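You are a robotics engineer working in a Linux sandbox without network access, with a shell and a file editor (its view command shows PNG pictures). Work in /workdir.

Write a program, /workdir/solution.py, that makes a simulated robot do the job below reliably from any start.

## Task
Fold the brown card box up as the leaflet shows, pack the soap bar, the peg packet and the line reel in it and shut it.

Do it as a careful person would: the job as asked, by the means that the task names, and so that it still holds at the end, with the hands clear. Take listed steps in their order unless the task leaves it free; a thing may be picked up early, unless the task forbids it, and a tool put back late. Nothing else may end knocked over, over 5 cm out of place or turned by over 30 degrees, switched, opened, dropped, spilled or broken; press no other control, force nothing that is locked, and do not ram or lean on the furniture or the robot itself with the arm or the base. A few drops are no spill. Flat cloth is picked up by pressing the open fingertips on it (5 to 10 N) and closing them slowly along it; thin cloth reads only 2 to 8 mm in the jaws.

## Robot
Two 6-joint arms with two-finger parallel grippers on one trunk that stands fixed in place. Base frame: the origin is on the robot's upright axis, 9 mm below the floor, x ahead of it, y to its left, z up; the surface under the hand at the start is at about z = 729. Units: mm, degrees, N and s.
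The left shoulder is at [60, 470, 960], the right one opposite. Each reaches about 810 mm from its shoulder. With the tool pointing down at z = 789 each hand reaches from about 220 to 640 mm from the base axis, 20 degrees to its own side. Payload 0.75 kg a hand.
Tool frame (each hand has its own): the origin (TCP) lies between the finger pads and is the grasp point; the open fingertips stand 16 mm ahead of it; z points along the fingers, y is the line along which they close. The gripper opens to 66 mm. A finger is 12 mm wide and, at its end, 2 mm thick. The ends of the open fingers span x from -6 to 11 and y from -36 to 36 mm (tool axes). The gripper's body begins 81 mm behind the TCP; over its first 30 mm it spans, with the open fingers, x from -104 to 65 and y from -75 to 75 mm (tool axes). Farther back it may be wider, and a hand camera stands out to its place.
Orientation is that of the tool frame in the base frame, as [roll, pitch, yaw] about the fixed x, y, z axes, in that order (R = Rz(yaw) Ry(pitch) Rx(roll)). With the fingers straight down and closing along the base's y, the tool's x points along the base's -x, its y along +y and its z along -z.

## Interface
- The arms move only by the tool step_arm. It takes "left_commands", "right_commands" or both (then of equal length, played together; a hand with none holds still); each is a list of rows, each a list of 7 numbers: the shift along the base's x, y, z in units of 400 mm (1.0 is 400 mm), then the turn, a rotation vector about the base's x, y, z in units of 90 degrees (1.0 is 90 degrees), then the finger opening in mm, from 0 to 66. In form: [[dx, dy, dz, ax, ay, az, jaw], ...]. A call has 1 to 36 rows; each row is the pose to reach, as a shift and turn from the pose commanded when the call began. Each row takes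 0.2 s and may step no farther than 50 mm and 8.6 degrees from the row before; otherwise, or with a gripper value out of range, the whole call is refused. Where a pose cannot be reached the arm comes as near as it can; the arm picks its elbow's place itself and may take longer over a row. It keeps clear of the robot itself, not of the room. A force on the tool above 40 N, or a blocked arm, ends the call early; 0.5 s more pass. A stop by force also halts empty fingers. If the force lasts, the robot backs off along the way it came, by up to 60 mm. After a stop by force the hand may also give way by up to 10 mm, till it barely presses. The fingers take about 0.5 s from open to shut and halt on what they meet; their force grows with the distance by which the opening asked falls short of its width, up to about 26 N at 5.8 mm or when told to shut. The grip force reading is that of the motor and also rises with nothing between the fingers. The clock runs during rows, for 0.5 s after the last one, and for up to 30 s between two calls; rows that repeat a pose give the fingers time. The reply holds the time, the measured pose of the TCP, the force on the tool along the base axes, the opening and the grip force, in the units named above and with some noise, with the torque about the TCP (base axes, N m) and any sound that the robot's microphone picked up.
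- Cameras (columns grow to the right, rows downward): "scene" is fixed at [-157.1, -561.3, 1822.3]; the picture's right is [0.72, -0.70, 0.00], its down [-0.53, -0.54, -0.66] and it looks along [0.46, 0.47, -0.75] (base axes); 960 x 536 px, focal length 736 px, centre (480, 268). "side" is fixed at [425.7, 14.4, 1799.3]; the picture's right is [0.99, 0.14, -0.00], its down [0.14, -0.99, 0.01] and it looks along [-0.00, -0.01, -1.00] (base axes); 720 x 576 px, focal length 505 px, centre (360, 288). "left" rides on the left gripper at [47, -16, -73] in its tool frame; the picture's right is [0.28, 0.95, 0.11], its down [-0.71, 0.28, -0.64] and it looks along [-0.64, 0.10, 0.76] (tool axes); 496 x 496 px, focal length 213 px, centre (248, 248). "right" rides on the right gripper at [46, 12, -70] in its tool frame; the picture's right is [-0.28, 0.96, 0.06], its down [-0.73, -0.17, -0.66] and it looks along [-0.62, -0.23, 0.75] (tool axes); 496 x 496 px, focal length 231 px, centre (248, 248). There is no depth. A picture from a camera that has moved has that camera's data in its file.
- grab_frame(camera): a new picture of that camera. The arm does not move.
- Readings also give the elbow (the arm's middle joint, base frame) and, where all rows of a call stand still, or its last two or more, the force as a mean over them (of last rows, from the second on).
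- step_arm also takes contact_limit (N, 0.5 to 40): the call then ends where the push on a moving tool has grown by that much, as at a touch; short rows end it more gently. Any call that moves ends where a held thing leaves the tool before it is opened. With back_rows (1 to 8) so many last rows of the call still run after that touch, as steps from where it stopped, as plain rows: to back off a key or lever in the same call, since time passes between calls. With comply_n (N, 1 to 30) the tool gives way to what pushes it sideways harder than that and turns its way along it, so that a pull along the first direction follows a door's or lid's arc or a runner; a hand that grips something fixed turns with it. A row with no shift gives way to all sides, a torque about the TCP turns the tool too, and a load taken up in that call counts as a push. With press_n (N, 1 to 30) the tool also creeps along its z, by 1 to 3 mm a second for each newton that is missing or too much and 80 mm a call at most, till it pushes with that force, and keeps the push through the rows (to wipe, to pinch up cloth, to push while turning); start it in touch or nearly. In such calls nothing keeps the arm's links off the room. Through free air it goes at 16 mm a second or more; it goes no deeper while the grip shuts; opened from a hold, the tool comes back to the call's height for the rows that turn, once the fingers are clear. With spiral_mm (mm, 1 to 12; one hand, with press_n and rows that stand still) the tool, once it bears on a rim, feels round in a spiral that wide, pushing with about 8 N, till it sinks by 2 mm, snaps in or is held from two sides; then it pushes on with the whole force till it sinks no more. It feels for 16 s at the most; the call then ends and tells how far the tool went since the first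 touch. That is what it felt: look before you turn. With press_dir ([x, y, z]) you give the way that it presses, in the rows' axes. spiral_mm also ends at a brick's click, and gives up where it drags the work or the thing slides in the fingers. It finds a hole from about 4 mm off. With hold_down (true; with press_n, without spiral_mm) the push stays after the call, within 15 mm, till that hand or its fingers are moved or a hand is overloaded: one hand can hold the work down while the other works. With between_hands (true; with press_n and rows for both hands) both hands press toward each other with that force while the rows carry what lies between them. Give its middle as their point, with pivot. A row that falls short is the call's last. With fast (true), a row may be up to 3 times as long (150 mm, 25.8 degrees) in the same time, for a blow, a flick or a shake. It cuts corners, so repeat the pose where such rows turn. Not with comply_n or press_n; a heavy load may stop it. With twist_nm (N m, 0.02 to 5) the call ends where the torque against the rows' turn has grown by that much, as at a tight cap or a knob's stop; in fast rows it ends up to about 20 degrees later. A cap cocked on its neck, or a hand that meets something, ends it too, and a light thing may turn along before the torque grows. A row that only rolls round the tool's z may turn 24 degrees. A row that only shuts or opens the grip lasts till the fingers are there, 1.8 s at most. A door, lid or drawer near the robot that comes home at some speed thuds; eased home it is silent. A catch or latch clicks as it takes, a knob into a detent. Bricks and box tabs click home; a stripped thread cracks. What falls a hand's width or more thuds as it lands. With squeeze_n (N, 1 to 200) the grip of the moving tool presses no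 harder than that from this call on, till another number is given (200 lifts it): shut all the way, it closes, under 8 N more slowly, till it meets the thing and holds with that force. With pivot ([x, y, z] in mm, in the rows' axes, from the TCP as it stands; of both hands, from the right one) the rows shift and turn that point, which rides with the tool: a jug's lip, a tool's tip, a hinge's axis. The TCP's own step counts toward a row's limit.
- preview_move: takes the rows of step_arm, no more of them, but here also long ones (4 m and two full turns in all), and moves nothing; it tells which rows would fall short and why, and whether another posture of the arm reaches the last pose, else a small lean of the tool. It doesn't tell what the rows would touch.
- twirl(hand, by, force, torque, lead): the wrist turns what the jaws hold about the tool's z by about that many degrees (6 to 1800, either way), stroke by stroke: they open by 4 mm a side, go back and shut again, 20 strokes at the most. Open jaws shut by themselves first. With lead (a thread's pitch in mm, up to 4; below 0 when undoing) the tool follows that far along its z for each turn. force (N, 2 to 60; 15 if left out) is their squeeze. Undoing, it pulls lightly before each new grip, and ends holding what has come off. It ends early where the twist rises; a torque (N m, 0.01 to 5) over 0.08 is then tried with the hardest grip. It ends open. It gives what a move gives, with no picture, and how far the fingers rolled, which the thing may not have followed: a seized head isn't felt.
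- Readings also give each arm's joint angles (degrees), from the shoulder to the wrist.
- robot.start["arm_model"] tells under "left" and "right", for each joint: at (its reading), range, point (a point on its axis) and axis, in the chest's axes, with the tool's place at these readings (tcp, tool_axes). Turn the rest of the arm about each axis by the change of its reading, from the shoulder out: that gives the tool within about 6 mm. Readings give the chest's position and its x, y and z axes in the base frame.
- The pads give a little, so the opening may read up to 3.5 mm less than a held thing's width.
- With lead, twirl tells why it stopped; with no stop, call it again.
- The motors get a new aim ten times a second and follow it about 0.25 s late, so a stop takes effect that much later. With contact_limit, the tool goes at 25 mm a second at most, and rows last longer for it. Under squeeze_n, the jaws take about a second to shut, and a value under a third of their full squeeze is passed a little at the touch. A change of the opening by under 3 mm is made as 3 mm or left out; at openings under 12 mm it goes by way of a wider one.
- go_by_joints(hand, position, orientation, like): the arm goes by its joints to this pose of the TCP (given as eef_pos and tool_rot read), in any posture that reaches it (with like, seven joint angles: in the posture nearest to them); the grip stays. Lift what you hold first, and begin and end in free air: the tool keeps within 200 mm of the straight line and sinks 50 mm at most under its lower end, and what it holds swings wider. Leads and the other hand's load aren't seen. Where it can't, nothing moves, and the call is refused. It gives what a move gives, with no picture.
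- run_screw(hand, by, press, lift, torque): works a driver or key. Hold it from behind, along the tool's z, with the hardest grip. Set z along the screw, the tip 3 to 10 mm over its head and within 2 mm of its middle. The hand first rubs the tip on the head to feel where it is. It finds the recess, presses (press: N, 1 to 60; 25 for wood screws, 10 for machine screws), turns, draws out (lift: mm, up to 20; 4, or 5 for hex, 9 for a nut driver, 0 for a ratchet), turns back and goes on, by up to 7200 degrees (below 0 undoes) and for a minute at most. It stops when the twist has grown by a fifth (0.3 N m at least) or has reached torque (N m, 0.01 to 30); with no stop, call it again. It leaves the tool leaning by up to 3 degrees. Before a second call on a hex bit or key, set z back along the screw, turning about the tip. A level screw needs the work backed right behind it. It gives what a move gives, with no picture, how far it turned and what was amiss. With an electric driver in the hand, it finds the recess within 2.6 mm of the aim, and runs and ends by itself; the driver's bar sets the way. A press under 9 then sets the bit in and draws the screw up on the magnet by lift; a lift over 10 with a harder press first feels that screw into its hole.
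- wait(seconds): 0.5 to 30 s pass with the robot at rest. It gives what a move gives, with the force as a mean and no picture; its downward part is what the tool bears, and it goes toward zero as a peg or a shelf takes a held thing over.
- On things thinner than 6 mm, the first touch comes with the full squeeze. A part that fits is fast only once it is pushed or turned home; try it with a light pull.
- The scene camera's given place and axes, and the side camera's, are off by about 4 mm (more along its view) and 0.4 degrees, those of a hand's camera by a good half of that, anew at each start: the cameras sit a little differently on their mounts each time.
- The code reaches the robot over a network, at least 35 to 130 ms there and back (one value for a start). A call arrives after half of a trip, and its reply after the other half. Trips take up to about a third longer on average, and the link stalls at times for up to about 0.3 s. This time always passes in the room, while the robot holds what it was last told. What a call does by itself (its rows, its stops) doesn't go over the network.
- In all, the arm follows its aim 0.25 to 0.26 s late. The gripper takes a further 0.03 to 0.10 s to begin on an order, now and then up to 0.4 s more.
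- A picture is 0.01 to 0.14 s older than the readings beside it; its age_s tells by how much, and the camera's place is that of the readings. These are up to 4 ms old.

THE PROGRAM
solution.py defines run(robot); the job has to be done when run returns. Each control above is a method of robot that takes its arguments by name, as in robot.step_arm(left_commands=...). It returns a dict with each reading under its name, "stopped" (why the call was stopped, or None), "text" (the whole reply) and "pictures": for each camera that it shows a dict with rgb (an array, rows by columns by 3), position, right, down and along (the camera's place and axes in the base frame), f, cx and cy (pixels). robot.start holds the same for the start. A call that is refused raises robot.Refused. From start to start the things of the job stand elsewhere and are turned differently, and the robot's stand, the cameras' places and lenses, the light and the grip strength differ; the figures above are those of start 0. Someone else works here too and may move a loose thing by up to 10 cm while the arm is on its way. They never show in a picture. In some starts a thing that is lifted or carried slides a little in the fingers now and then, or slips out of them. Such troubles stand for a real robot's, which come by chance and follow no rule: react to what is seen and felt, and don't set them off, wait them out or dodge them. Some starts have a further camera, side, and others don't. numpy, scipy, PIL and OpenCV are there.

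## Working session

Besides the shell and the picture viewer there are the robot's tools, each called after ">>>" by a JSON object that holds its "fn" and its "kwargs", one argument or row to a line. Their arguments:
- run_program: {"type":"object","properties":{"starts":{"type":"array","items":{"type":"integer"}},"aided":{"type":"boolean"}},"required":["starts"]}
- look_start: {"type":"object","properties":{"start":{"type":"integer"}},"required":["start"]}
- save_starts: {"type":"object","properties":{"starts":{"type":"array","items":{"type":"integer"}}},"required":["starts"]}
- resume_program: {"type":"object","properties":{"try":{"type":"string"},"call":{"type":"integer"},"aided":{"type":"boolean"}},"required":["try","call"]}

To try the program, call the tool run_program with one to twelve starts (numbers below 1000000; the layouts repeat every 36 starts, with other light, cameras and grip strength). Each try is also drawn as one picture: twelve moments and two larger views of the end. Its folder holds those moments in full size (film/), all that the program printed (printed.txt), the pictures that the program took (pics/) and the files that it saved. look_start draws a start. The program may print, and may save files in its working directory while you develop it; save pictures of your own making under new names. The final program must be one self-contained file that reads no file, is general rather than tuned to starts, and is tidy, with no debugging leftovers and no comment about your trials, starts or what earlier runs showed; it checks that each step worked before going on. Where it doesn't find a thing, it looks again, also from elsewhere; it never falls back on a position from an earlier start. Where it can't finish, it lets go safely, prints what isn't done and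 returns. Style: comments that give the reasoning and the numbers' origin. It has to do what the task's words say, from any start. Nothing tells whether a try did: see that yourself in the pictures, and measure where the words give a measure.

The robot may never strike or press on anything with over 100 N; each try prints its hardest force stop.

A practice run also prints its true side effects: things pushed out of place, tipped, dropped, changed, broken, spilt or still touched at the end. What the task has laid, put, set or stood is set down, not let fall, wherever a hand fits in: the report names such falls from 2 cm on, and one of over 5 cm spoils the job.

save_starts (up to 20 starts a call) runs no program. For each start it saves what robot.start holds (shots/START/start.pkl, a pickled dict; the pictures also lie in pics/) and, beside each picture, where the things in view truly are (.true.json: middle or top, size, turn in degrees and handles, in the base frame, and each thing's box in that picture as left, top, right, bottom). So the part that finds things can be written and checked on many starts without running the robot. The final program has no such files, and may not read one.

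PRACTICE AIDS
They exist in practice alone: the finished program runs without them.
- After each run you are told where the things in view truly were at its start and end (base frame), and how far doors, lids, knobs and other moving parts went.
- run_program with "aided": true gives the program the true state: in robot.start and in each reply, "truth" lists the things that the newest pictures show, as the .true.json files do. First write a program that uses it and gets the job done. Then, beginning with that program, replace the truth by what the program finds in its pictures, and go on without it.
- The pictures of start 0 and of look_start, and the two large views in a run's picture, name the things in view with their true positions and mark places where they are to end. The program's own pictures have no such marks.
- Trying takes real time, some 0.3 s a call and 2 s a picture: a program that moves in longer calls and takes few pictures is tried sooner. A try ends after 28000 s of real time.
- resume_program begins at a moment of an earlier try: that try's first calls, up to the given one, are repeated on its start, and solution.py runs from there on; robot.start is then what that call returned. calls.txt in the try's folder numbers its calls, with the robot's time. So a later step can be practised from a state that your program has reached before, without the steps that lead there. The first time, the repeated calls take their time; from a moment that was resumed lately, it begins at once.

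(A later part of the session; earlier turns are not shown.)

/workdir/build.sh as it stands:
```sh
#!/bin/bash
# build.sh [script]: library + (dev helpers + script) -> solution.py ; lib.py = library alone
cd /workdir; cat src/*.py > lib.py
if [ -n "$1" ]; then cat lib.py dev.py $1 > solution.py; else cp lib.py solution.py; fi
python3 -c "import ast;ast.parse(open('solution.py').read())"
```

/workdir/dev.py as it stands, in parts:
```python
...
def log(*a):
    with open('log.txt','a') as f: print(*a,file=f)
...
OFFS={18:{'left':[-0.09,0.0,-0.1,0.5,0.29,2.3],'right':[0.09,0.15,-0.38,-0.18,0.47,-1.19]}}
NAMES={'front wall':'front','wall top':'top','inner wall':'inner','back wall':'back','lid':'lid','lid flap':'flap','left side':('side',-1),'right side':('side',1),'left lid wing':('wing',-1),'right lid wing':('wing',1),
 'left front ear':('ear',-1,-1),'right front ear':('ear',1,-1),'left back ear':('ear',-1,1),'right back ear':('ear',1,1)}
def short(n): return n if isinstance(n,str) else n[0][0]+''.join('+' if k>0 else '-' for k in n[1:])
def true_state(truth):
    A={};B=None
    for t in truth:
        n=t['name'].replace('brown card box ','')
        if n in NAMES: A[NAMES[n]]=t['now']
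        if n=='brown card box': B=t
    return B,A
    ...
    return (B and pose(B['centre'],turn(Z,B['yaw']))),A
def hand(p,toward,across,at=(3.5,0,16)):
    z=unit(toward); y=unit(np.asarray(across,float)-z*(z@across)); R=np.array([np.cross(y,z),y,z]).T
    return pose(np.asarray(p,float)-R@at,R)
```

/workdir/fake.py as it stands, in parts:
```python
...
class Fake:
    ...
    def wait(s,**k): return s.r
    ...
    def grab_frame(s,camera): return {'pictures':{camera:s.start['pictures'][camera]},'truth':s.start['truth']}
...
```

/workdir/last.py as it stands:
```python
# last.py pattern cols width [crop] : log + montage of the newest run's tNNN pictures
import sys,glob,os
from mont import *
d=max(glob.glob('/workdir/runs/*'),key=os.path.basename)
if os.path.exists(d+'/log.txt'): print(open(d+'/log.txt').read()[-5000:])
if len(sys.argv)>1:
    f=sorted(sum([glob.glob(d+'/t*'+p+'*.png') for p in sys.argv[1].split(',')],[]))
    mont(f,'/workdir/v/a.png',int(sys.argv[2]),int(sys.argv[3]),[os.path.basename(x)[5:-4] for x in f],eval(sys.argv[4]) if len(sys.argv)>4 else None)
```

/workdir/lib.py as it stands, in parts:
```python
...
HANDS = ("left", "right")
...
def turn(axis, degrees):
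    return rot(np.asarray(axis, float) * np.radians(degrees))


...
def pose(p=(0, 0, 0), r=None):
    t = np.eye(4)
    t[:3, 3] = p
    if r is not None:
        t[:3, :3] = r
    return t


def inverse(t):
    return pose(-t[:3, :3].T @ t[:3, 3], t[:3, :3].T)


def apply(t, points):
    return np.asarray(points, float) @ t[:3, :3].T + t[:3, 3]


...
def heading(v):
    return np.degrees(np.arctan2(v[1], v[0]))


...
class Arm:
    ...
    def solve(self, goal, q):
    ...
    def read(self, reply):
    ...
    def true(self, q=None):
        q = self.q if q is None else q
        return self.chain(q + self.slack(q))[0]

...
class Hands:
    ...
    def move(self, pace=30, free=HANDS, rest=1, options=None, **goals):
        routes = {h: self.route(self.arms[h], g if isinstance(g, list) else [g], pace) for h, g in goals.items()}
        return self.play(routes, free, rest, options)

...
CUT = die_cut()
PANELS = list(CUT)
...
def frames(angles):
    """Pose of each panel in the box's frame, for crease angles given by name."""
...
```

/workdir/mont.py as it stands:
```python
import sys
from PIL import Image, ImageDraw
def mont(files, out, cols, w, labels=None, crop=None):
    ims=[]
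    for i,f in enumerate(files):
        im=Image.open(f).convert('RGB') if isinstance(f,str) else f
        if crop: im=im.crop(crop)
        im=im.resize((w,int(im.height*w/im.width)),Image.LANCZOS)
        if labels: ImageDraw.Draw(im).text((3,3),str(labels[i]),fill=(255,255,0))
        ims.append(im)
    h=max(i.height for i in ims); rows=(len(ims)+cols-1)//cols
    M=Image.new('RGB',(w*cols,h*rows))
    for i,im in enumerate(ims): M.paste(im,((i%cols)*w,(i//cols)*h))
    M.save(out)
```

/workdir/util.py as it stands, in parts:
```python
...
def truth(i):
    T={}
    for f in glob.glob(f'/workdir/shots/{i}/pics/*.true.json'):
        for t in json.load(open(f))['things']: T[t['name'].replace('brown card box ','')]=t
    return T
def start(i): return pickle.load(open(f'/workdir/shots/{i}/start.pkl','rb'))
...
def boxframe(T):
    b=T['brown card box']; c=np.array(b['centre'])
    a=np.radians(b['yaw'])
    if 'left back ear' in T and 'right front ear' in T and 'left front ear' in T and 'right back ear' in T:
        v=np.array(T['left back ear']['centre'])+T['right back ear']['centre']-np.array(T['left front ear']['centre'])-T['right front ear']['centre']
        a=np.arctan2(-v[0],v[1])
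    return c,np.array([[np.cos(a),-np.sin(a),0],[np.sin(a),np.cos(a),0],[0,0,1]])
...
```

```bash
cd /workdir && cat x/cal.py an4.py an6.py; python3 - <<'EOF'
from util import *
for i in range(36):
    T=truth(i); b=T['brown card box']; t=T['small white tray']
    print(i,[int(a) for a in b['centre']],int(b['yaw']),[int(a) for a in t['centre'][:2]],int(t['yaw']),end=' | ')
EOF
```

```text
def run(robot):
    H=Hands(robot); s=robot.start
    t=s['truth'][0]; B=pose(t['centre'],turn(Z,t['yaw']))
    rng=np.random.default_rng(1); data=[]
    park={'left':pose([330,520,1000],turn(Z,10)@DOWN),'right':pose([330,-520,1000],turn(Z,-10)@DOWN)}
    H.move(left=(park['left'],0),right=(park['right'],0))
    fixed={c:robot.grab_frame(camera=c)['pictures'][c] for c in ('scene','side')}
    for h in HANDS:
        a=H.arms[h]; k=0
        while k<30:
            p=B[:3,3]+[rng.uniform(-90,90),rng.uniform(-200,100),rng.uniform(50,140)]
            az=heading(p-a.shoulder); sp=rng.uniform(-150,150)
            R=turn(Z,az)@turn(Y,rng.uniform(-40,35))@turn(X,rng.uniform(-35,35))@turn(Z,sp)@DOWN
            T=pose(p,R)
            c=apply(T,[47,0,-73]); d=R@unit([-.4,0,.9]); g=c+d*(B[2,3]-c[2])/d[2]
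            if d[2]>-.55 or np.linalg.norm(g-B[:3,3]+[0,70,0])>130: continue
            if np.linalg.norm(gap(a.command,T)[1])>2.2 or (p-200*R[:,2])[0]<290 or (p-200*R[:,2])[0]>560: continue
            q,e=a.solve(T,a.q)
            if e>.1 or abs(q[5])>160 or q[4]<20 or q[2]<35 or abs(q[3])>90: continue
            if H.move(**{h:T}): log('stop',H.reply['stopped']); break
            k+=1
            e1=gap(T,a.true())[0]
            if k%2: H.move(**{h:T})
            log(h,e1,gap(T,a.true())[0],a.lead,a.loads(a.q)[1].round(1))
            data.append((h,T,H.reply,robot.grab_frame(camera=h)))
        H.move(**{h:park[h]})
    pickle.dump((s,fixed,data),open('data.pkl','wb'))
exec(open('lib.py').read()); exec(open('dev.py').read())
from mont import *
import time,util
OUT=[];ims=[]
for i in (18,26):
    s,fixed,data=pickle.load(open(f'runs/009_start{i}/data.pkl','rb'))
    c,R=util.boxframe(util.truth(i)); P=panel_poses(pose(c,R),{})
    for k,(h,T,r,fr) in enumerate(data):
        a=Arm(s,h); a.read(r); v=View(fr['pictures'][h]); t=time.time()
        tcp=a.reading[:3,3]; w=apply(a.reading,[0,0,-100])
        x,C,sup=align([v],lambda x:([nudge(v.given,x,w)],P),[7,7,7,3,3,3])
        v.place=nudge(v.given,x,w); Tt=nudge(a.reading,x,w)
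        if k%6==0: print(i,h,Tt[:3,3]-tcp,x[3:],np.sqrt(np.diag(C)),round(sup,2),round(time.time()-t,2))
        OUT.append((i,h,a.q,Tt,C,sup,w,v.place,k))
        if k%20==7: ims.append(Image.fromarray(draw(v,P)))
pickle.dump(OUT,open('cal.pkl','wb')); print(np.sort([o[5] for o in OUT])[::6].round(2).tolist())
mont(ims,'v/a.png',3,660,crop=(0,0,992,700))
exec(open('lib.py').read()); exec(open('dev.py').read())
np.set_printoptions(precision=2)
O=pickle.load(open('cal.pkl','rb'))
for i in (18,26):
  s,fixed,data=pickle.load(open(f'runs/009_start{i}/data.pkl','rb'))
  for h in HANDS:
    a=Arm(s,h); rows=[]; qp=a.q
    for o in O:
        if o[:2]!=(i,h): continue
        q=o[2]; a.read(data[o[8]][2]); t,ax,pt=a.chain(q); w=o[6]; R=t[:3,:3]
        Jm=np.c_[np.cross(ax,w-pt)/57.3,ax].T; cam=apply(t,[47,0,-72])
        Cm=np.block([[R,np.cross(R.T,w-cam).T/57.3],[0*R,R]])
        Bm=np.block([[np.eye(3),np.cross(Z,w-[400,50,0])[:,None]/57.3],[np.zeros((3,3)),Z[:,None]]])
        y=np.r_[apply(o[3],[0,0,-100])-w,np.degrees(gap(a.reading,o[3])[1])]
        g=a.loads(q); tip=np.block([[np.eye(3),np.cross(np.eye(3),t[:3,3]-w).T/57.3],[0*R,np.eye(3)]])
        W=np.linalg.cholesky(np.linalg.inv(o[4]+np.diag([.3,.3,.3,.1,.1,.1])**2)).T
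        rows.append(dict(y=y,W=W,tip=tip,off=Jm*2,cam=Cm*[2,2,2,.25,.25,.25],box=Bm*[.4,.4,.4,.1],load=Jm*g*[1,.1,.1,2,2,5],sign=Jm*np.tanh(g/[1,1,1,.05,.05,.02])*.5,dir=Jm*np.sign(q-qp)*.5)); qp=q
    for keys in (['off','cam','box'],['off','cam','box','load'],['off','cam','box','load','sign','dir']):
        A=np.array([np.concatenate([r[k] for k in keys],1) for r in rows]); W=np.array([r['W'] for r in rows]); y=np.array([r['y'] for r in rows]); wt=np.ones(len(y))
        for it in range(8):
            M=(W@A*wt[:,None,None]).reshape(-1,A.shape[2]); b=(np.einsum('nij,nj->ni',W,y)*wt[:,None]).ravel()
            x=np.linalg.solve(M.T@M+np.eye(M.shape[1]),M.T@b); e=y-A@x; chi=(np.einsum('nij,nj->ni',W,e)**2).sum(1); wt=1/np.sqrt(1+chi/20)
        e=np.einsum('nij,nj->ni',np.array([r['tip'] for r in rows]),e)
        print(i,h,len(keys),'chi',np.median(chi).round(1),1.48*np.median(abs(e),0))
    print('   off',x[:6]*2,'cam',x[6:12]*[2,2,2,.25,.25,.25],'\n   load',x[16:22]*[1,.1,.1,2,2,5],'sign',x[22:28]*.5,'dir',x[28:]*.5)
0 [376, 127, 730] -3 [526, -216] 102 | 1 [383, 274, 712] 31 [430, -88] -158 | 2 [342, 149, 713] 28 [393, -239] -6 | Traceback (most recent call last):
  File "<stdin>", line 3, in <module>
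KeyError: 'small white tray'
```

```bash
cd /workdir && cat util.py; python3 - <<'EOF'
exec(open('lib.py').read()); exec(open('dev.py').read())
import util,collections
D=collections.defaultdict(list)
for i in range(36):
    T=util.truth(i); c,R=util.boxframe(T)
    for n,t in T.items():
        m=n.replace('brown card box ','')
        if m in NAMES: D[NAMES[m]].append((np.array(t['centre'])-c)@R)
for k,v in D.items(): print(k,np.mean(v,0),np.std(v,0),len(v))
print(T['brown card box lid'],T['brown card box'],T['brown card box inside'])
EOF
```

```text
import json,glob,pickle,numpy as np,cv2
from PIL import Image
def truth(i):
    T={}
    for f in glob.glob(f'/workdir/shots/{i}/pics/*.true.json'):
        for t in json.load(open(f))['things']: T[t['name'].replace('brown card box ','')]=t
    return T
def start(i): return pickle.load(open(f'/workdir/shots/{i}/start.pkl','rb'))
def loadpic(f):
    f=f.replace('.png','')
    p=json.load(open(f+'.json'))
    for k in ('position','right','down','along'): p[k]=np.array(p[k])
    p['rgb']=np.array(Image.open(f+'.png').convert('RGB')); return p
def proj(p,X):
    d=X-p['position']; z=d@p['along']
    return np.stack([p['cx']+p['f']*(d@p['right'])/z,p['cy']+p['f']*(d@p['down'])/z],-1)
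def boxframe(T):
    b=T['brown card box']; c=np.array(b['centre'])
    a=np.radians(b['yaw'])
    if 'left back ear' in T and 'right front ear' in T and 'left front ear' in T and 'right back ear' in T:
        v=np.array(T['left back ear']['centre'])+T['right back ear']['centre']-np.array(T['left front ear']['centre'])-T['right front ear']['centre']
        a=np.arctan2(-v[0],v[1])
    return c,np.array([[np.cos(a),-np.sin(a),0],[np.sin(a),np.cos(a),0],[0,0,1]])
def rect(p,c,R,s=2,ur=(-170,170),vr=(-230,380),z=1.5):
    v,u=np.meshgrid(np.arange(vr[1],vr[0],-1/s),np.arange(ur[1],ur[0],-1/s))
    X=np.stack([u,v,np.full_like(u,z)],-1)@R.T+c
    q=(proj(p,X)-0.5).astype(np.float32)
    return cv2.remap(p['rgb'],q[...,0],q[...,1],cv2.INTER_CUBIC)
front [  -0.1 -114.9    0. ] [0.5 0.4 0. ] 35
top [  -0.2 -143.7    0. ] [0.5 0.5 0. ] 35
('side', -1) [-122.2    0.     0. ] [0.4 0.6 0. ] 33
('ear', -1, -1) [-122.2 -115.     0. ] [0.4 0.5 0. ] 31
inner [  -0.2 -172.1    0. ] [0.6 0.4 0. ] 34
('side', 1) [122.1  -0.1   0. ] [0.4 0.6 0. ] 36
('ear', 1, -1) [ 121.9 -115.2    0. ] [0.5 0.4 0. ] 32
back [ -0.1 114.7   0. ] [0.5 0.4 0. ] 36
('ear', -1, 1) [-122.1  114.2    0. ] [0.4 0.6 0. ] 33
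('ear', 1, 1) [121.9 114.2   0. ] [0.5 0.6 0. ] 32
('wing', 1) [111.7 227.6   0. ] [0.8 0.3 0. ] 5
lid [ -0.1 224.4   0. ] [1.  0.4 0. ] 10
('wing', -1) [-112.3  227.5    0. ] [1.  0.7 0. ] 6Traceback (most recent call last):
  File "<stdin>", line 10, in <module>
KeyError: 'brown card box lid'
```

```bash
cd /workdir && python3 - <<'EOF'
s=open('dev.py').read()
a=s.index('def true_state'); b=s.index('def hand(')
s=s[:a]+'''MID={'base':(0,0),'front':(0,-114.8),'top':(0,-143.6),'inner':(0,-172),'back':(0,114.7),'lid':(0,224.4)}
for s_ in (-1,1):
    MID['side',s_]=(122.1*s_,0); MID['ear',s_,-1]=(122.1*s_,-115.1); MID['ear',s_,1]=(122.1*s_,114.2)
def true_state(truth,A):
    C={}
    for t in truth:
        n=t['name'].replace('brown card box ','')
        if n in NAMES: A[NAMES[n]]=t['now']; C[NAMES[n]]=t['centre']
        if n=='brown card box': C['base']=t['centre']
    F=frames(A); ks=[k for k in C if k in MID and (CUT[k][0] in C or k=='base')]
    if len(ks)<3: return None,C
    p=np.array([apply(F[k],[*MID[k],0]) for k in ks]); q=np.array([C[k] for k in ks])
    r=Rotation.align_vectors(q-q.mean(0),p-p.mean(0))[0].as_matrix()
    if r[2,2]>np.cos(np.radians(.8)): r=turn(Z,heading(r[:,0]))
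    return pose(q.mean(0)-r@p.mean(0),r),C
def tr(robot,label,cams=('side','scene'),A={}):
    T=[]
    for c in cams:
        r=robot.grab_frame(camera=c); T+=r['truth']
        from PIL import Image
        tr.n=getattr(tr,'n',0)+1; Image.fromarray(r['pictures'][c]['rgb']).save(f't{tr.n:03d}_{c}_{label}.png')
    B,C=true_state(T,A)
    log(label,None if B is None else f'{B[:3,3]} yaw {heading(B[:3,0]):.1f} tilt {np.degrees(np.arccos(min(1,B[2,2]))):.0f}',' '.join(f'{short(n)}={A[n]:.1f}'+'?'*(n not in C) for n in PANELS if n in A and abs(A[n])>.6))
    return B,dict(A)
'''+s[b:]
open('dev.py','w').write(s)
EOF
cat > x/e3.py <<'EOF'
def run(robot):
    H=Hands(robot); L,R=H.left,H.right
    for h in HANDS: H.arms[h].error[:6]=OFFS[18][h]
    B=pose([392,46,720],turn(Z,-3.7))
    D=lambda u,v,z:(B@hand([u,v,z],-Z,X),0)
    H.move(left=D(0,60,40)); H.move(pace=8,left=D(0,60,5)); H.move(pace=3,free=(),left=D(0,60,1))
    L.push=-12*Z; H.move(pace=3,free=(),left=D(0,60,1)); H.move(pace=10,free=(),left=D(45,140,1)); log(L.force)
    L.push=0*Z; H.move(left=D(45,140,40)); B,_=tr(robot,'dragged',('side',))
    def P(z,t,g=66,u=-84.5): return (B@hand([u,0,z],turn(Y,-t)@-Z,X,(3.5,g/2,16)),g)
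    tips=lambda:apply(inverse(B)@L.true(),[[3.5,-L.opening/2,16],[3.5,L.opening/2,16]]).ravel()
    st=lambda:log('   ',tips(),L.force,L.opening,H.reply['left_grasp_force'])
    H.move(left=P(40,2))
    for F,g,phi in ((12,60,15),(20,58,25)):
        H.move(pace=8,left=P(5,2)); st()
        H.move(pace=3,free=(),left=P(1,2)); st()
        L.push=-F*Z; H.move(pace=3,free=(),left=P(1,2),rest=2); st()
        H.move(pace=3,free=(),left=P(1,2,g),rest=2); st()
        tr(robot,'pinched',('side','left'))
        H.move(pace=15,free=(),left=[P(1,2+phi*f,g-3*f) for f in (.25,.5,.75,1)],rest=2); st()
        tr(robot,'lifted',('side','left'))
        L.push=0*Z; H.move(pace=8,left=[P(3,2+phi),P(30,2+phi)]); st()
        B,_=tr(robot,'free',('side','left'))
        H.move(left=P(40,2))
EOF
./build.sh x/e3.py; python3 fake.py 18
```

```text
18 ok 21 38
```

>>> {"fn": "run_program", "kwargs": {
  "starts": [18],
  "aided": true
}}

```text
start 18: the program ran to its end; ended at 40 s after 34 calls; force stops 3, the hardest at 67 N; side effects: none; picture: runs/016_start18/film.png
truly, at the start (base frame, mm): brown card box middle [392.0, 46.0, 720.0], turned -4.0 degrees; soap bar middle [319.0, -212.0, 734.0], turned 91.0 degrees; brown card box inside top [392.0, 48.0, 721.0], turned -4.0 degrees; peg packet middle [422.0, -238.0, 734.0], turned -42.0 degrees; line reel middle [489.0, -291.0, 734.0], turned 123.0 degrees; small white tray middle [406.0, -248.0, 725.0], turned -103.0 degrees; brown card box inner wall middle [381.0, -126.0, 720.0], turned to -0.0 degrees (shut 90.0, open 0.0); brown card box left side middle [270.0, 54.0, 720.0], turned to 0.0 degrees (shut 90.0, open 0.0); brown card box wall top middle [382.0, -97.0, 720.0], turned to -0.0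 degrees (shut 90.0, open 0.0); brown card box back wall middle [399.0, 161.0, 720.0], turned to -0.0 degrees (shut 90.0, open 0.0); brown card box left back ear middle [278.0, 168.0, 720.0], turned to 0.0 degrees (shut 90.0, open 0.0); brown card box front wall middle [384.0, -69.0, 720.0], turned to -0.0 degrees (shut 90.0, open 0.0); brown card box left front ear middle [263.0, -61.0, 720.0], turned to -0.0 degrees (shut 90.0, open 0.0); brown card box right side middle [514.0, 38.0, 720.0], turned to 0.0 degrees (shut 90.0, open 0.0); brown card box right front ear middle [506.0, -77.0, 720.0], turned to -0.0 degrees (shut 90.0, open 0.0); brown card box right back ear middle [521.0, 152.0, 720.0], turned to 0.0 degrees (shut 90.0, open 0.0)
truly, at the end (base frame, mm): brown card box middle [433.0, 93.0, 720.0], turned -3.0 degrees; soap bar middle [319.0, -212.0, 734.0], turned 91.0 degrees; brown card box inside top [433.0, 94.0, 721.0], turned -3.0 degrees; peg packet middle [422.0, -238.0, 734.0], turned -42.0 degrees; line reel middle [489.0, -291.0, 734.0], turned 123.0 degrees; brown card box left side middle [311.0, 98.0, 720.0], turned to -0.0 degrees (shut 90.0, open 0.0); brown card box left front ear middle [306.0, -17.0, 720.0], turned to 0.0 degrees (shut 90.0, open 0.0); brown card box left back ear middle [316.0, 212.0, 720.0], turned to 0.0 degrees (shut 90.0, open 0.0); brown card box front wall middle [428.0, -22.0, 720.0], turned to -0.0 degrees (shut 90.0, open 0.0); brown card box back wall middle [438.0, 207.0, 720.0], turned to -0.0 degrees (shut 90.0, open 0.0); brown card box wall top middle [426.0, -51.0, 720.0], turned to 0.0 degrees (shut 90.0, open 0.0); brown card box inner wall middle [425.0, -79.0, 720.0], turned to 0.0 degrees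 (shut 90.0, open 0.0); brown card box left lid wing middle [331.0, 325.0, 720.0], turned to 0.0 degrees (shut 90.0, open 0.0); brown card box right side middle [555.0, 87.0, 720.0], turned to 0.0 degrees (shut 90.0, open 0.0); small white tray middle [406.0, -248.0, 725.0], turned -103.0 degrees; brown card box lid middle [443.0, 317.0, 720.0], turned to 0.0 degrees (shut 90.0, open 0.0)
truly, parts that move: brown card box inner wall turns from 90 (shut) to 0 (open) degrees: -0 at the start, -0 to -0 on the way, 0 at the end; brown card box left side turns from 90 (shut) to 0 (open) degrees: 0 at the start, 0 to 0.7 on the way, -0 at the end; brown card box wall top turns from 90 (shut) to 0 (open) degrees: -0 at the start, -0 to -0 on the way, 0 at the end; brown card box back wall turns from 90 (shut) to 0 (open) degrees: -0 at the start, -0 to -0 on the way, -0 at the end; brown card box left back ear turns from 90 (shut) to 0 (open) degrees: 0 at the start, 0 to 0 on the way, 0 at the end; brown card box front wall turns from 90 (shut) to 0 (open) degrees: -0 at the start, -0 to -0 on the way, -0 at the end; brown card box left front ear turns from 90 (shut) to 0 (open) degrees: -0 at the start, -0 to -0 on the way, 0 at the end; brown card box right side turns from 90 (shut) to 0 (open) degrees: 0 at the start, 0 to 0 on the way, 0 at the end
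```

```bash
cd /workdir && python3 last.py left 3 496 "(0,0,496,400)"
```

```text
[ 5.1 -6.3  2.7]
dragged [424.1  93.4 720. ] yaw -3.6 tilt 0 
    [-150.5    0.3    2.   -84.6    0.7    4.3] [-5.3  6.6  3.4] 66.0 0.1
    [-150.7   -0.3   -1.3  -84.7    0.     1.1] [ 0.4 -2.6  6.3] 66.0 0.0
    [-150.4   -0.3   -1.3  -84.8    0.     0.9] [-0.4 -0.5 13.8] 65.6 0.1
    [-147.9   -0.2   -0.9  -86.1   -0.1    0.9] [-6.6  7.  15.9] 61.9 7.4
pinched [423.5  93.3 719.9] yaw -3.7 tilt 0 
    [-145.    -1.1   -1.5  -91.5   -2.1   14.3] [-11.6   9.1  29. ] 55.8 0.0
lifted [426.9  93.1 720. ] yaw -3.1 tilt 0 
    [-144.2   -2.5   15.   -81.4   -2.    34.1] [ 3.3 -6.3 -6.1] 65.6 0.0
free [428.   92.6 720. ] yaw -3.0 tilt 0 
    [-146.7   -0.8    5.3  -81.1   -0.3    7.7] [ 0.  -1.4  3.8] 65.6 0.0
    [-149.3   -0.6    1.3  -83.8   -0.2    3.5] [ 0.6 -1.3  3.9] 65.6 0.1
    [-150.4    0.5   -1.5  -84.8    0.8    0.8] [ 0.6 -1.3 14.4] 65.6 0.1
    [-147.9    0.7   -1.   -86.5    0.8    0.7] [-8.   8.4 17. ] 61.5 13.3
pinched [427.2  92.6 719.9] yaw -3.0 tilt 0 s-=0.7
    [-144.6   -0.4   -0.5  -88.8   -0.8   13.2] [ 1.3 -1.7  0.2] 57.5 0.1
lifted [432.   92.8 720. ] yaw -2.7 tilt 0 
    [-143.5   -4.    -1.2  -83.9   -6.1   26.1] [-0.8  0.8  2. ] 65.6 0.1
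free [432.9  92.6 720. ] yaw -2.6 tilt 0 
```

```bash
cd /workdir && sed -i 's/((12,60,15),(20,58,25))/((15,59,-15),(20,58,-30))/; s/P(3,2+phi),P(30,2+phi)/P(1,2+phi),P(10,2+phi,u=-94),P(40,2+phi,u=-100)/' x/e3.py && ./build.sh x/e3.py; python3 fake.py 18
```

```text
18 ok 21 39
```

>>> {"fn": "run_program", "kwargs": {
  "starts": [18],
  "aided": true
}}

```text
start 18: the program ran to its end; ended at 41 s after 34 calls; force stops 0; side effects: none; picture: runs/017_start18/film.png
truly, at the start (base frame, mm): brown card box middle [392.0, 46.0, 720.0], turned -4.0 degrees; soap bar middle [319.0, -212.0, 734.0], turned 91.0 degrees; brown card box inside top [392.0, 48.0, 721.0], turned -4.0 degrees; peg packet middle [422.0, -238.0, 734.0], turned -42.0 degrees; line reel middle [489.0, -291.0, 734.0], turned 123.0 degrees; small white tray middle [406.0, -248.0, 725.0], turned -103.0 degrees; brown card box inner wall middle [381.0, -126.0, 720.0], turned to -0.0 degrees (shut 90.0, open 0.0); brown card box left side middle [270.0, 54.0, 720.0], turned to 0.0 degrees (shut 90.0, open 0.0); brown card box wall top middle [382.0, -97.0, 720.0], turned to -0.0 degrees (shut 90.0, open 0.0); brown card box back wall middle [399.0, 161.0, 720.0], turned to -0.0 degrees (shut 90.0, open 0.0); brown card box left back ear middle [278.0, 168.0, 720.0], turned to 0.0 degrees (shut 90.0, open 0.0); brown card box front wall middle [384.0, -69.0, 720.0], turned to -0.0 degrees (shut 90.0, open 0.0); brown card box left front ear middle [263.0, -61.0, 720.0], turned to -0.0 degrees (shut 90.0, open 0.0); brown card box right side middle [514.0, 38.0, 720.0], turned to 0.0 degrees (shut 90.0, open 0.0); brown card box right front ear middle [506.0,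 -77.0, 720.0], turned to -0.0 degrees (shut 90.0, open 0.0); brown card box right back ear middle [521.0, 152.0, 720.0], turned to 0.0 degrees (shut 90.0, open 0.0)
truly, at the end (base frame, mm): brown card box middle [434.0, 92.0, 720.0], turned -3.0 degrees; soap bar middle [319.0, -212.0, 734.0], turned 91.0 degrees; brown card box inside top [434.0, 94.0, 721.0], turned -3.0 degrees; peg packet middle [422.0, -238.0, 734.0], turned -42.0 degrees; line reel middle [489.0, -291.0, 734.0], turned 123.0 degrees; brown card box left side middle [312.0, 98.0, 726.0], turned to 14.0 degrees (shut 90.0, open 0.0); brown card box left front ear middle [307.0, -17.0, 726.0], turned to -0.0 degrees (shut 90.0, open 0.0); brown card box left back ear middle [318.0, 212.0, 726.0], turned to 0.0 degrees (shut 90.0, open 0.0); brown card box front wall middle [428.0, -22.0, 720.0], turned to 0.1 degrees (shut 90.0, open 0.0); brown card box back wall middle [439.0, 207.0, 720.0], turned to -0.0 degrees (shut 90.0, open 0.0); brown card box wall top middle [427.0, -51.0, 720.0], turned to -0.0 degrees (shut 90.0, open 0.0); brown card box inner wall middle [425.0, -80.0, 720.0], turned to -0.0 degrees (shut 90.0, open 0.0); brown card box left lid wing middle [333.0, 325.0, 720.0], turned to 0.0 degrees (shut 90.0, open 0.0); brown card box right side middle [556.0, 87.0, 720.0], turned to 0.0 degrees (shut 90.0, open 0.0); small white tray middle [406.0, -248.0, 725.0], turned -103.0 degrees; brown card box lid middle [444.0, 316.0, 720.0], turned to 0.0 degrees (shut 90.0, open 0.0)
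truly, parts that move: brown card box inner wall turns from 90 (shut) to 0 (open) degrees: -0 at the start, -0 to -0 on the way, -0 at the end; brown card box left side turns from 90 (shut) to 0 (open) degrees: 0 at the start, 0 to 36.9 on the way, 14 at the end; brown card box wall top turns from 90 (shut) to 0 (open) degrees: -0 at the start, -0 to -0 on the way, -0 at the end; brown card box back wall turns from 90 (shut) to 0 (open) degrees: -0 at the start, -0 to -0 on the way, -0 at the end; brown card box left back ear turns from 90 (shut) to 0 (open) degrees: 0 at the start, 0 to 0 on the way, 0 at the end; brown card box front wall turns from 90 (shut) to 0 (open) degrees: -0 at the start, -0 to 0.1 on the way, 0.1 at the end; brown card box left front ear turns from 90 (shut) to 0 (open) degrees: -0 at the start, -0 to -0 on the way, -0 at the end; brown card box right side turns from 90 (shut) to 0 (open) degrees: 0 at the start, 0 to 0 on the way, 0 at the end
```

```bash
cd /workdir && python3 last.py left 3 496 "(0,0,496,400)"
```

```text
[ 5.1 -6.3  2.7]
dragged [424.1  93.4 720. ] yaw -3.6 tilt 0 
    [-150.5    0.3    2.   -84.6    0.7    4.3] [-5.3  6.6  3.4] 66.0 0.1
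    [-150.4   -0.3   -1.2  -84.4    0.1    1. ] [ 0.9 -3.2  7.8] 66.0 0.0
    [-150.    -0.3   -1.4  -84.4    0.1    0.9] [ 0.1 -1.8 17.9] 65.6 0.2
    [-147.1   -0.4   -1.1  -84.5   -0.1    0.8] [-7.8  8.4 17.6] 62.6 9.9
pinched [423.9  93.4 719.9] yaw -3.6 tilt 0 
    [-143.7   -0.7   14.7  -85.5   -0.6    1.2] [-11.    9.7  19. ] 59.8 7.7
lifted [424.9  93.2 720. ] yaw -3.5 tilt 0 s-=18.4
    [-163.8    0.6   54.5  -99.5    0.6   39.6] [ 6.2 -8.2 -5.4] 66.0 0.1
free [429.2  92.9 719.9] yaw -3.1 tilt 0 s-=3.3
    [-149.4   -0.6    1.6  -83.4   -0.6    4.3] [-1.9  4.2  4.3] 66.0 0.0
    [-150.2   -0.    -0.9  -84.2    0.     1.2] [-6.4  8.8  6. ] 66.0 0.0
    [-149.5   -0.1   -1.1  -84.     0.1    1.2] [-5.2  6.8 19.1] 65.6 0.0
    [-147.1    0.    -0.8  -84.5    0.     1.1] [-6.6  6.6 19.8] 62.6 16.6
pinched [429.   92.8 719.8] yaw -3.1 tilt 0 s-=3.7
    [-135.6   -1.    28.2  -85.8   -1.     1.7] [-11.8  11.3  22.5] 56.4 1.0
lifted [431.7  92.6 719.9] yaw -2.9 tilt 0 s-=36.9
    [-159.1    0.4   70.  -100.8    0.3   39. ] [ 9.2 -9.6 -5. ] 66.0 0.0
free [433.6  92.3 719.9] yaw -2.7 tilt 0 s-=14.0
```

```bash
cd /workdir
cat > x/e4.py <<'EOF'
def run(robot):
    H=Hands(robot); L,R=H.left,H.right
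    for h in HANDS: H.arms[h].error[:6]=OFFS[18][h]
    B,A=tr(robot,'begin',('side','left'))
    def P(z,t,g=66,u=-84.5): return (B@hand([u,0,z],turn(Y,t)@-Z,X,(3.5,g/2,16)),g)
    tips=lambda:apply(inverse(B)@L.true(),[[3.5,-L.opening/2,16],[3.5,L.opening/2,16]]).ravel()
    st=lambda:log('   ',tips(),L.force,L.opening,H.reply['left_grasp_force'],H.reply['left_ft_torque'])
    def E(a): a=np.radians(a); return np.array([12+51.1*np.cos(a)+1.4*np.sin(a),51.1*np.sin(a)-1.4*np.cos(a)-1.2])
    h=E(A['side',-1])[1]
    def Q(a):
        e=E(a); n=np.linalg.norm(e); return P(1,heading(e)-np.degrees(np.arcsin(h/n)),np.sqrt(n*n-h*h)-.08*h-3)
    H.move(pace=8,left=P(5,0)); H.move(pace=3,free=(),left=P(1,0))
    L.push=-15*Z; H.move(pace=3,free=(),left=[P(1,0),Q(A['side',-1])],rest=2); st()
    H.move(pace=15,free=(),left=[Q(a) for a in np.linspace(A['side',-1],72,10)],rest=2); st()
    tr(robot,'lifted',('side','left'))
    t=Q(72)[0]; lean=np.degrees(np.arccos(-t[2,2]))
    H.move(pace=8,free=(),left=P(1,lean))
    L.push=0*Z; H.move(pace=8,left=[P(1,lean),P(20,lean)]); 
    B,A=tr(robot,'free',('side','left'))
    robot.wait(seconds=20); B,A=tr(robot,'later',('side','left'))
    H.move(left=P(20,0,u=-92)); H.move(pace=5,free=(),left=P(1,0,u=-92))
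    L.push=-15*Z
    for g in (40,34,26,15):
        H.move(pace=5,free=(),left=P(1,0,g,u=-92)); st(); tr(robot,f'g{g}',('side','left'))
    L.push=0*Z; H.move(pace=5,free=(),left=P(12,0,15,u=-92))
    B,A=tr(robot,'pre',('side','left'))
    def G(a,g): return (B@frames({('side',-1):a})['side',-1]@hand([-96.6-15,0,0],X,Z),g)
    H.move(pace=5,left=G(90,15)); H.move(left=G(90,0),free=()); st();tr(robot,'g90',('side','left'))
    for a in (90,115,138):
        H.move(free=(),left=[G(b,0) for b in np.linspace(90,a,6)]); st();tr(robot,f'g{a}',('side','left'))
        H.move(left=[G(a,66),G(a-15,66),G(a-30,66)]); B,A=tr(robot,f'rel{a}',('side','left'))
        if a<138: H.move(left=G(90,66)); H.move(left=G(90,0),free=())
    robot.wait(seconds=30); B,A=tr(robot,'later',('side','left'))
EOF
./build.sh x/e4.py; tail -3 runs/017_start18/calls.txt
```

```text
32 39.0 s grab_frame
33 39.2 s grab_frame
34 41.1 s step_arm
```

>>> {"fn": "resume_program", "kwargs": {
  "try": "017_start18",
  "call": 34,
  "aided": true
}}

```text
start 18: the program crashed; ended at 47 s after 5 calls; force stops 0; side effects: gift box is still touched; gift box left side is still touched; picture: runs/018_start18/film.png
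truly, at the start (base frame, mm): brown card box middle [392.0, 46.0, 720.0], turned -4.0 degrees; soap bar middle [319.0, -212.0, 734.0], turned 91.0 degrees; brown card box inside top [392.0, 48.0, 721.0], turned -4.0 degrees; peg packet middle [422.0, -238.0, 734.0], turned -42.0 degrees; line reel middle [489.0, -291.0, 734.0], turned 123.0 degrees; small white tray middle [406.0, -248.0, 725.0], turned -103.0 degrees; brown card box inner wall middle [381.0, -126.0, 720.0], turned to -0.0 degrees (shut 90.0, open 0.0); brown card box left side middle [270.0, 54.0, 720.0], turned to 0.0 degrees (shut 90.0, open 0.0); brown card box wall top middle [382.0, -97.0, 720.0], turned to -0.0 degrees (shut 90.0, open 0.0); brown card box back wall middle [399.0, 161.0, 720.0], turned to -0.0 degrees (shut 90.0, open 0.0); brown card box left back ear middle [278.0, 168.0, 720.0], turned to 0.0 degrees (shut 90.0, open 0.0); brown card box front wall middle [384.0, -69.0, 720.0], turned to -0.0 degrees (shut 90.0, open 0.0); brown card box left front ear middle [263.0, -61.0, 720.0], turned to -0.0 degrees (shut 90.0, open 0.0); brown card box right side middle [514.0, 38.0, 720.0], turned to 0.0 degrees (shut 90.0, open 0.0); brown card box right front ear middle [506.0, -77.0, 720.0], turned to -0.0 degrees (shut 90.0, open 0.0); brown card box right back ear middle [521.0, 152.0, 720.0], turned to 0.0 degrees (shut 90.0, open 0.0)
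truly, at the end (base frame, mm): brown card box middle [433.0, 92.0, 720.0], turned -3.0 degrees; soap bar middle [319.0, -212.0, 734.0], turned 91.0 degrees; brown card box inside top [433.0, 94.0, 721.0], turned -3.0 degrees; peg packet middle [422.0, -238.0, 734.0], turned -42.0 degrees; line reel middle [489.0, -291.0, 734.0], turned 123.0 degrees; brown card box left side middle [311.0, 98.0, 726.0], turned to 14.3 degrees (shut 90.0, open 0.0); brown card box left front ear middle [306.0, -17.0, 726.0], turned to -0.0 degrees (shut 90.0, open 0.0); brown card box left back ear middle [317.0, 212.0, 726.0], turned to 0.0 degrees (shut 90.0, open 0.0); brown card box front wall middle [427.0, -22.0, 720.0], turned to 0.1 degrees (shut 90.0, open 0.0); brown card box back wall middle [438.0, 207.0, 720.0], turned to 0.0 degrees (shut 90.0, open 0.0); brown card box wall top middle [426.0, -51.0, 720.0], turned to -0.0 degrees (shut 90.0, open 0.0); brown card box inner wall middle [424.0, -80.0, 720.0], turned to -0.0 degrees (shut 90.0, open 0.0); brown card box left lid wing middle [332.0, 325.0, 720.0], turned to 0.0 degrees (shut 90.0, open 0.0); brown card box right side middle [555.0, 86.0, 720.0], turned to 0.0 degrees (shut 90.0, open 0.0); small white tray middle [406.0, -248.0, 725.0], turned -103.0 degrees; brown card box lid middle [444.0, 316.0, 720.0], turned to 0.0 degrees (shut 90.0, open 0.0)
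truly, parts that move: brown card box inner wall turns from 90 (shut) to 0 (open) degrees: -0 at the start, -0 to -0 on the way, -0 at the end; brown card box left side turns from 90 (shut) to 0 (open) degrees: 0 at the start, 0 to 36.9 on the way, 14.3 at the end; brown card box wall top turns from 90 (shut) to 0 (open) degrees: -0 at the start, -0 to -0 on the way, -0 at the end; brown card box back wall turns from 90 (shut) to 0 (open) degrees: -0 at the start, -0 to -0 on the way, 0 at the end; brown card box left back ear turns from 90 (shut) to 0 (open) degrees: 0 at the start, 0 to 0 on the way, 0 at the end; brown card box front wall turns from 90 (shut) to 0 (open) degrees: -0 at the start, -0 to 0.1 on the way, 0.1 at the end; brown card box left front ear turns from 90 (shut) to 0 (open) degrees: -0 at the start, -0 to -0 on the way, -0 at the end; brown card box right side turns from 90 (shut) to 0 (open) degrees: 0 at the start, 0 to 0 on the way, 0 at the end
Traceback (most recent call last):
  File "solution.py", line 563, in run
    H.move(pace=15,free=(),left=[Q(a) for a in np.linspace(A['side',-1],72,10)],rest=2); st()
    ~~~~~~^^^^^^^^^^^^^^^^^^^^^^^^^^^^^^^^^^^^^^^^^^^^^^^^^^^^^^^^^^^^^^^^^^^^^^^^^^^^^
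  File "solution.py", line 203, in move
    routes = {h: self.route(self.arms[h], g if isinstance(g, list) else [g], pace) for h, g in goals.items()}
                 ~~~~~~~~~~^^^^^^^^^^^^^^^^^^^^^^^^^^^^^^^^^^^^^^^^^^^^^^^^^^^^^^^
  File "solution.py", line 197, in route
    raise Failed(f"the {arm.hand} arm does not reach {goal[:3, 3].round()} {q.round()}")
<run_path>.Failed: the left arm does not reach [344.  93. 750.] [ 42.  67.  43.  28. 105. -56.]
```

```bash
cd /workdir && python3 last.py left 3 496 "(0,0,496,400)"
```

```text
begin [433.6  92.3 719.9] yaw -2.7 tilt 0 s-=14.0
    [-146.9    1.1    1.   -87.1    1.     0.9] [-9.  10.  14.7] 59.8 4.4 [-0.09, -0.5, 0.04]
```

```bash
cd /workdir && python3 - <<'EOF'
exec(open('lib.py').read()); exec(open('dev.py').read())
import util
s=util.start(18); a=Arm(s,'left'); print(a.limits, a.at); print(a.points,a.axes,a.tool)
for z in (720,770,870):
  for r in range(200,851,50):
    ok=[]
    for t in range(-90,91,5):
        T=hand([60+r*.7071,470-r*.7071,z],turn(Z,-45)@turn(Y,t)@-Z,turn(Z,-45)@Y)
        q,m=a.solve(T,[45,30,80,0,np.clip(50+t,-60,90),0])
        if m<.5: ok.append((t,q))
    if ok: print(z,r,ok[0][0],ok[-1][0],'wrist straight at',min(ok,key=lambda o:abs(o[1][4]))[0],ok[0][1].round(),ok[-1][1].round())
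EOF
```

```text
[[-172. -101.    5. -172. -102. -172.]
 [ 172.   67.  175.  172.  123.  172.]] [54.7 30.1 53.7 -0.1 97.  54.6]
[[  60.1  470.   911.9]
 [  60.1  470.   960. ]
 [ 177.   305.1 1189.5]
 [ 292.   142.9 1211.1]
 [ 349.5   61.7 1221.9]
 [ 348.8   63.  1117.1]] [[ 0.   0.  -1. ]
 [ 0.8  0.6  0. ]
 [ 0.8  0.6  0. ]
 [-0.6  0.8 -0.1]
 [ 0.8  0.6  0. ]
 [ 0.  -0.   1. ]] [[  -1.    -0.    -0.   348.2]
 [  -0.     1.     0.    64.1]
 [   0.     0.    -1.  1022.1]
 [   0.     0.     0.     1. ]]
720 200 -45 80 wrist straight at -5 [ 45.  61. 173.   0. -98.   0.] [ 45.  65.  92.   0. 103.  -0.]
720 250 -55 75 wrist straight at -10 [  45.   60.  165.    0. -101.   -0.] [ 45.  66.  81.   0. 107.  -0.]
720 300 -60 65 wrist straight at -15 [ 45.  55. 158.   0. -94.  -0.] [ 45.  65.  73.   0. 107.  -0.]
720 350 -70 55 wrist straight at -20 [ 45.  59. 149.   0. -98.  -0.] [ 45.  65.  64.   0. 106.  -0.]
720 400 -80 45 wrist straight at -25 [  45.   63.  138.    0. -101.   -0.] [ 45.  66.  55.   0. 104.  -0.]
720 450 -85 30 wrist straight at -30 [ 45.  64. 127.   0. -97.  -0.] [45. 63. 54.  0. 93. -0.]
720 500 -90 20 wrist straight at -30 [ 45.  67. 116.   0. -93.  -0.] [45. 65. 46.  0. 89. -0.]
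720 550 -85 5 wrist straight at -35 [ 45.  64. 109.   0. -77.  -0.] [45. 63. 49. -0. 73. -0.]
720 600 -85 -5 wrist straight at -40 [ 45.  66.  97.   0. -68.  -0.] [45. 66. 41. -0. 67. -0.]
720 650 -80 -20 wrist straight at -45 [ 45.  66.  86.   0. -52.  -0.] [45. 66. 44. -0. 50. -0.]
720 700 -65 -40 wrist straight at -50 [ 45.  65.  71.   0. -21.  -0.] [45. 66. 52. -0. 22. -0.]
770 200 -30 90 wrist straight at -20 [ 45.   2. 173.   0. -25.  -0.] [ 45.  63.  93.   0. 114.  -0.]
770 250 -55 85 wrist straight at -20 [ 45.  41. 173.   0. -89.  -0.] [ 45.  65.  81.   0. 119.  -0.]
770 300 -65 75 wrist straight at -25 [ 45.  47. 164.   0. -96.  -0.] [ 45.  65.  70.   0. 120.  -0.]
770 350 -75 65 wrist straight at -25 [  45.   51.  154.    0. -101.   -0.] [ 45.  66.  58.   0. 121.  -0.]
770 400 -80 50 wrist straight at -30 [ 45.  52. 145.   0. -96.  -0.] [ 45.  65.  51.   0. 115.  -0.]
770 450 -90 35 wrist straight at -30 [  45.   58.  132.    0. -100.   -0.] [ 45.  63.  47.   0. 106.  -0.]
770 500 -90 20 wrist straight at -35 [ 45.  57. 123.   0. -90.  -0.] [45. 60. 47.  0. 93. -0.]
770 550 -90 10 wrist straight at -40 [ 45.  58. 113.   0. -81.  -0.] [45. 64. 36.  0. 89. -0.]
770 600 -90 -5 wrist straight at -45 [ 45.  60. 102.   0. -72.  -0.] [45. 61. 41. -0. 72. -0.]
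770 650 -90 -20 wrist straight at -50 [ 45.  64.  89.   0. -62.  -0.] [45. 61. 45. -0. 54. -0.]
770 700 -85 -35 wrist straight at -55 [ 45.  66.  75.   0. -46.  -0.] [45. 63. 45. -0. 37. -0.]
870 200 -40 90 wrist straight at -40 [ 45. -49. 172.  -0.  17.   0.] [ 45.  47. 102.   0. 121.  -0.]
870 250 -50 80 wrist straight at -45 [ 45. -29. 172.   0. -13.  -0.] [ 45.  46.  91.   0. 123.  -0.]
870 300 -75 65 wrist straight at -40 [ 45.  20. 173.   0. -87.  -0.] [ 45.  45.  81.   0. 120.  -0.]
870 350 -85 55 wrist straight at -40 [ 45.  32. 162.   0. -99.  -0.] [ 45.  47.  69.   0. 119.  -0.]
870 400 -90 45 wrist straight at -40 [ 45.  35. 152.   0. -97.  -0.] [ 45.  50.  57.   0. 118.  -0.]
870 450 -90 35 wrist straight at -45 [ 45.  35. 143.   0. -87.  -0.] [ 45.  55.  43.   0. 117.  -0.]
870 500 -90 25 wrist straight at -45 [ 45.  36. 133.   0. -78.  -0.] [ 45.  64.  21.   0. 120.  -0.]
870 550 -90 10 wrist straight at -50 [ 45.  39. 122.   0. -71.  -0.] [ 45.  62.  22.   0. 106.  -0.]
870 600 -90 -5 wrist straight at -50 [ 45.  43. 110.   0. -63.  -0.] [45. 58. 30. -0. 88. -0.]
870 650 -90 -20 wrist straight at -55 [ 45.  47.  97.   0. -55.  -0.] [45. 55. 37. -0. 68. -0.]
870 700 -90 -30 wrist straight at -60 [ 45.  54.  83.   0. -46.  -0.] [45. 64. 22. -0. 64. -0.]
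870 750 -90 -50 wrist straight at -65 [ 45.  61.  65.   0. -36.  -0.] [45. 60. 38. -0. 31. -0.]
```

```bash
cd /workdir
sed -i 's/72/60/g' x/e4.py; sed -i 's/138/130/g; s/(90,115,130)/(90,110,130)/' x/e4.py; ./build.sh x/e4.py
```

```text
(no output)
```

>>> {"fn": "resume_program", "kwargs": {
  "try": "017_start18",
  "call": 34,
  "aided": true
}}

```text
start 18: the program crashed; ended at 110 s after 52 calls; force stops 0; side effects: gift box left side is still touched; picture: runs/019_start18/film.png
truly, at the start (base frame, mm): brown card box middle [392.0, 46.0, 720.0], turned -4.0 degrees; soap bar middle [319.0, -212.0, 734.0], turned 91.0 degrees; brown card box inside top [392.0, 48.0, 721.0], turned -4.0 degrees; peg packet middle [422.0, -238.0, 734.0], turned -42.0 degrees; line reel middle [489.0, -291.0, 734.0], turned 123.0 degrees; small white tray middle [406.0, -248.0, 725.0], turned -103.0 degrees; brown card box inner wall middle [381.0, -126.0, 720.0], turned to -0.0 degrees (shut 90.0, open 0.0); brown card box left side middle [270.0, 54.0, 720.0], turned to 0.0 degrees (shut 90.0, open 0.0); brown card box wall top middle [382.0, -97.0, 720.0], turned to -0.0 degrees (shut 90.0, open 0.0); brown card box back wall middle [399.0, 161.0, 720.0], turned to -0.0 degrees (shut 90.0, open 0.0); brown card box left back ear middle [278.0, 168.0, 720.0], turned to 0.0 degrees (shut 90.0, open 0.0); brown card box front wall middle [384.0, -69.0, 720.0], turned to -0.0 degrees (shut 90.0, open 0.0); brown card box left front ear middle [263.0, -61.0, 720.0], turned to -0.0 degrees (shut 90.0, open 0.0); brown card box right side middle [514.0, 38.0, 720.0], turned to 0.0 degrees (shut 90.0, open 0.0); brown card box right front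 ear middle [506.0, -77.0, 720.0], turned to -0.0 degrees (shut 90.0, open 0.0); brown card box right back ear middle [521.0, 152.0, 720.0], turned to 0.0 degrees (shut 90.0, open 0.0)
truly, at the end (base frame, mm): brown card box middle [489.0, 84.0, 720.0], turned -1.0 degrees; soap bar middle [319.0, -212.0, 734.0], turned 91.0 degrees; brown card box inside top [489.0, 86.0, 721.0], turned -1.0 degrees; peg packet middle [422.0, -238.0, 734.0], turned -42.0 degrees; line reel middle [489.0, -291.0, 734.0], turned 123.0 degrees; brown card box left side middle [391.0, 87.0, 745.0], turned to 88.7 degrees (shut 90.0, open 0.0); brown card box left front ear middle [388.0, -28.0, 745.0], turned to -0.0 degrees (shut 90.0, open 0.0); brown card box left back ear middle [394.0, 201.0, 745.0], turned to 0.0 degrees (shut 90.0, open 0.0); brown card box front wall middle [486.0, -30.0, 720.0], turned to 0.0 degrees (shut 90.0, open 0.0); brown card box back wall middle [492.0, 199.0, 720.0], turned to -0.0 degrees (shut 90.0, open 0.0); brown card box wall top middle [485.0, -59.0, 720.0], turned to -0.0 degrees (shut 90.0, open 0.0); brown card box inner wall middle [484.0, -88.0, 720.0], turned to 0.0 degrees (shut 90.0, open 0.0); brown card box right side middle [611.0, 81.0, 720.0], turned to 1.1 degrees (shut 90.0, open 0.0); brown card box left lid wing middle [383.0, 315.0, 720.0], turned to 0.1 degrees (shut 90.0, open 0.0); brown card box right front ear middle [608.0, -34.0, 720.0], turned to 0.1 degrees (shut 90.0, open 0.0); brown card box lid middle [494.0, 309.0, 720.0], turned to 0.0 degrees (shut 90.0, open 0.0)
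truly, parts that move: brown card box inner wall turns from 90 (shut) to 0 (open) degrees: -0 at the start, -0 to -0 on the way, 0 at the end; brown card box left side turns from 90 (shut) to 0 (open) degrees: 0 at the start, 0 to 107.4 on the way, 88.7 at the end; brown card box wall top turns from 90 (shut) to 0 (open) degrees: -0 at the start, -0 to -0 on the way, -0 at the end; brown card box back wall turns from 90 (shut) to 0 (open) degrees: -0 at the start, -0.2 to 0.1 on the way, -0 at the end; brown card box left back ear turns from 90 (shut) to 0 (open) degrees: 0 at the start, 0 to 0 on the way, 0 at the end; brown card box front wall turns from 90 (shut) to 0 (open) degrees: -0 at the start, -0 to 0.2 on the way, 0 at the end; brown card box left front ear turns from 90 (shut) to 0 (open) degrees: -0 at the start, -0 to -0 on the way, -0 at the end; brown card box right side turns from 90 (shut) to 0 (open) degrees: 0 at the start, 0 to 1.9 on the way, 1.1 at the end
Traceback (most recent call last):
  File "solution.py", line 579, in run
    H.move(free=(),left=[G(b,0) for b in np.linspace(90,a,6)]); st();tr(robot,f'g{a}',('side','left'))
    ~~~~~~^^^^^^^^^^^^^^^^^^^^^^^^^^^^^^^^^^^^^^^^^^^^^^^^^^^^
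  File "solution.py", line 203, in move
    routes = {h: self.route(self.arms[h], g if isinstance(g, list) else [g], pace) for h, g in goals.items()}
                 ~~~~~~~~~~^^^^^^^^^^^^^^^^^^^^^^^^^^^^^^^^^^^^^^^^^^^^^^^^^^^^^^^
  File "solution.py", line 197, in route
    raise Failed(f"the {arm.hand} arm does not reach {goal[:3, 3].round()} {q.round()}")
<run_path>.Failed: the left arm does not reach [405.  86. 746.] [ 41.  67.  35.  20.  99. -54.]
```

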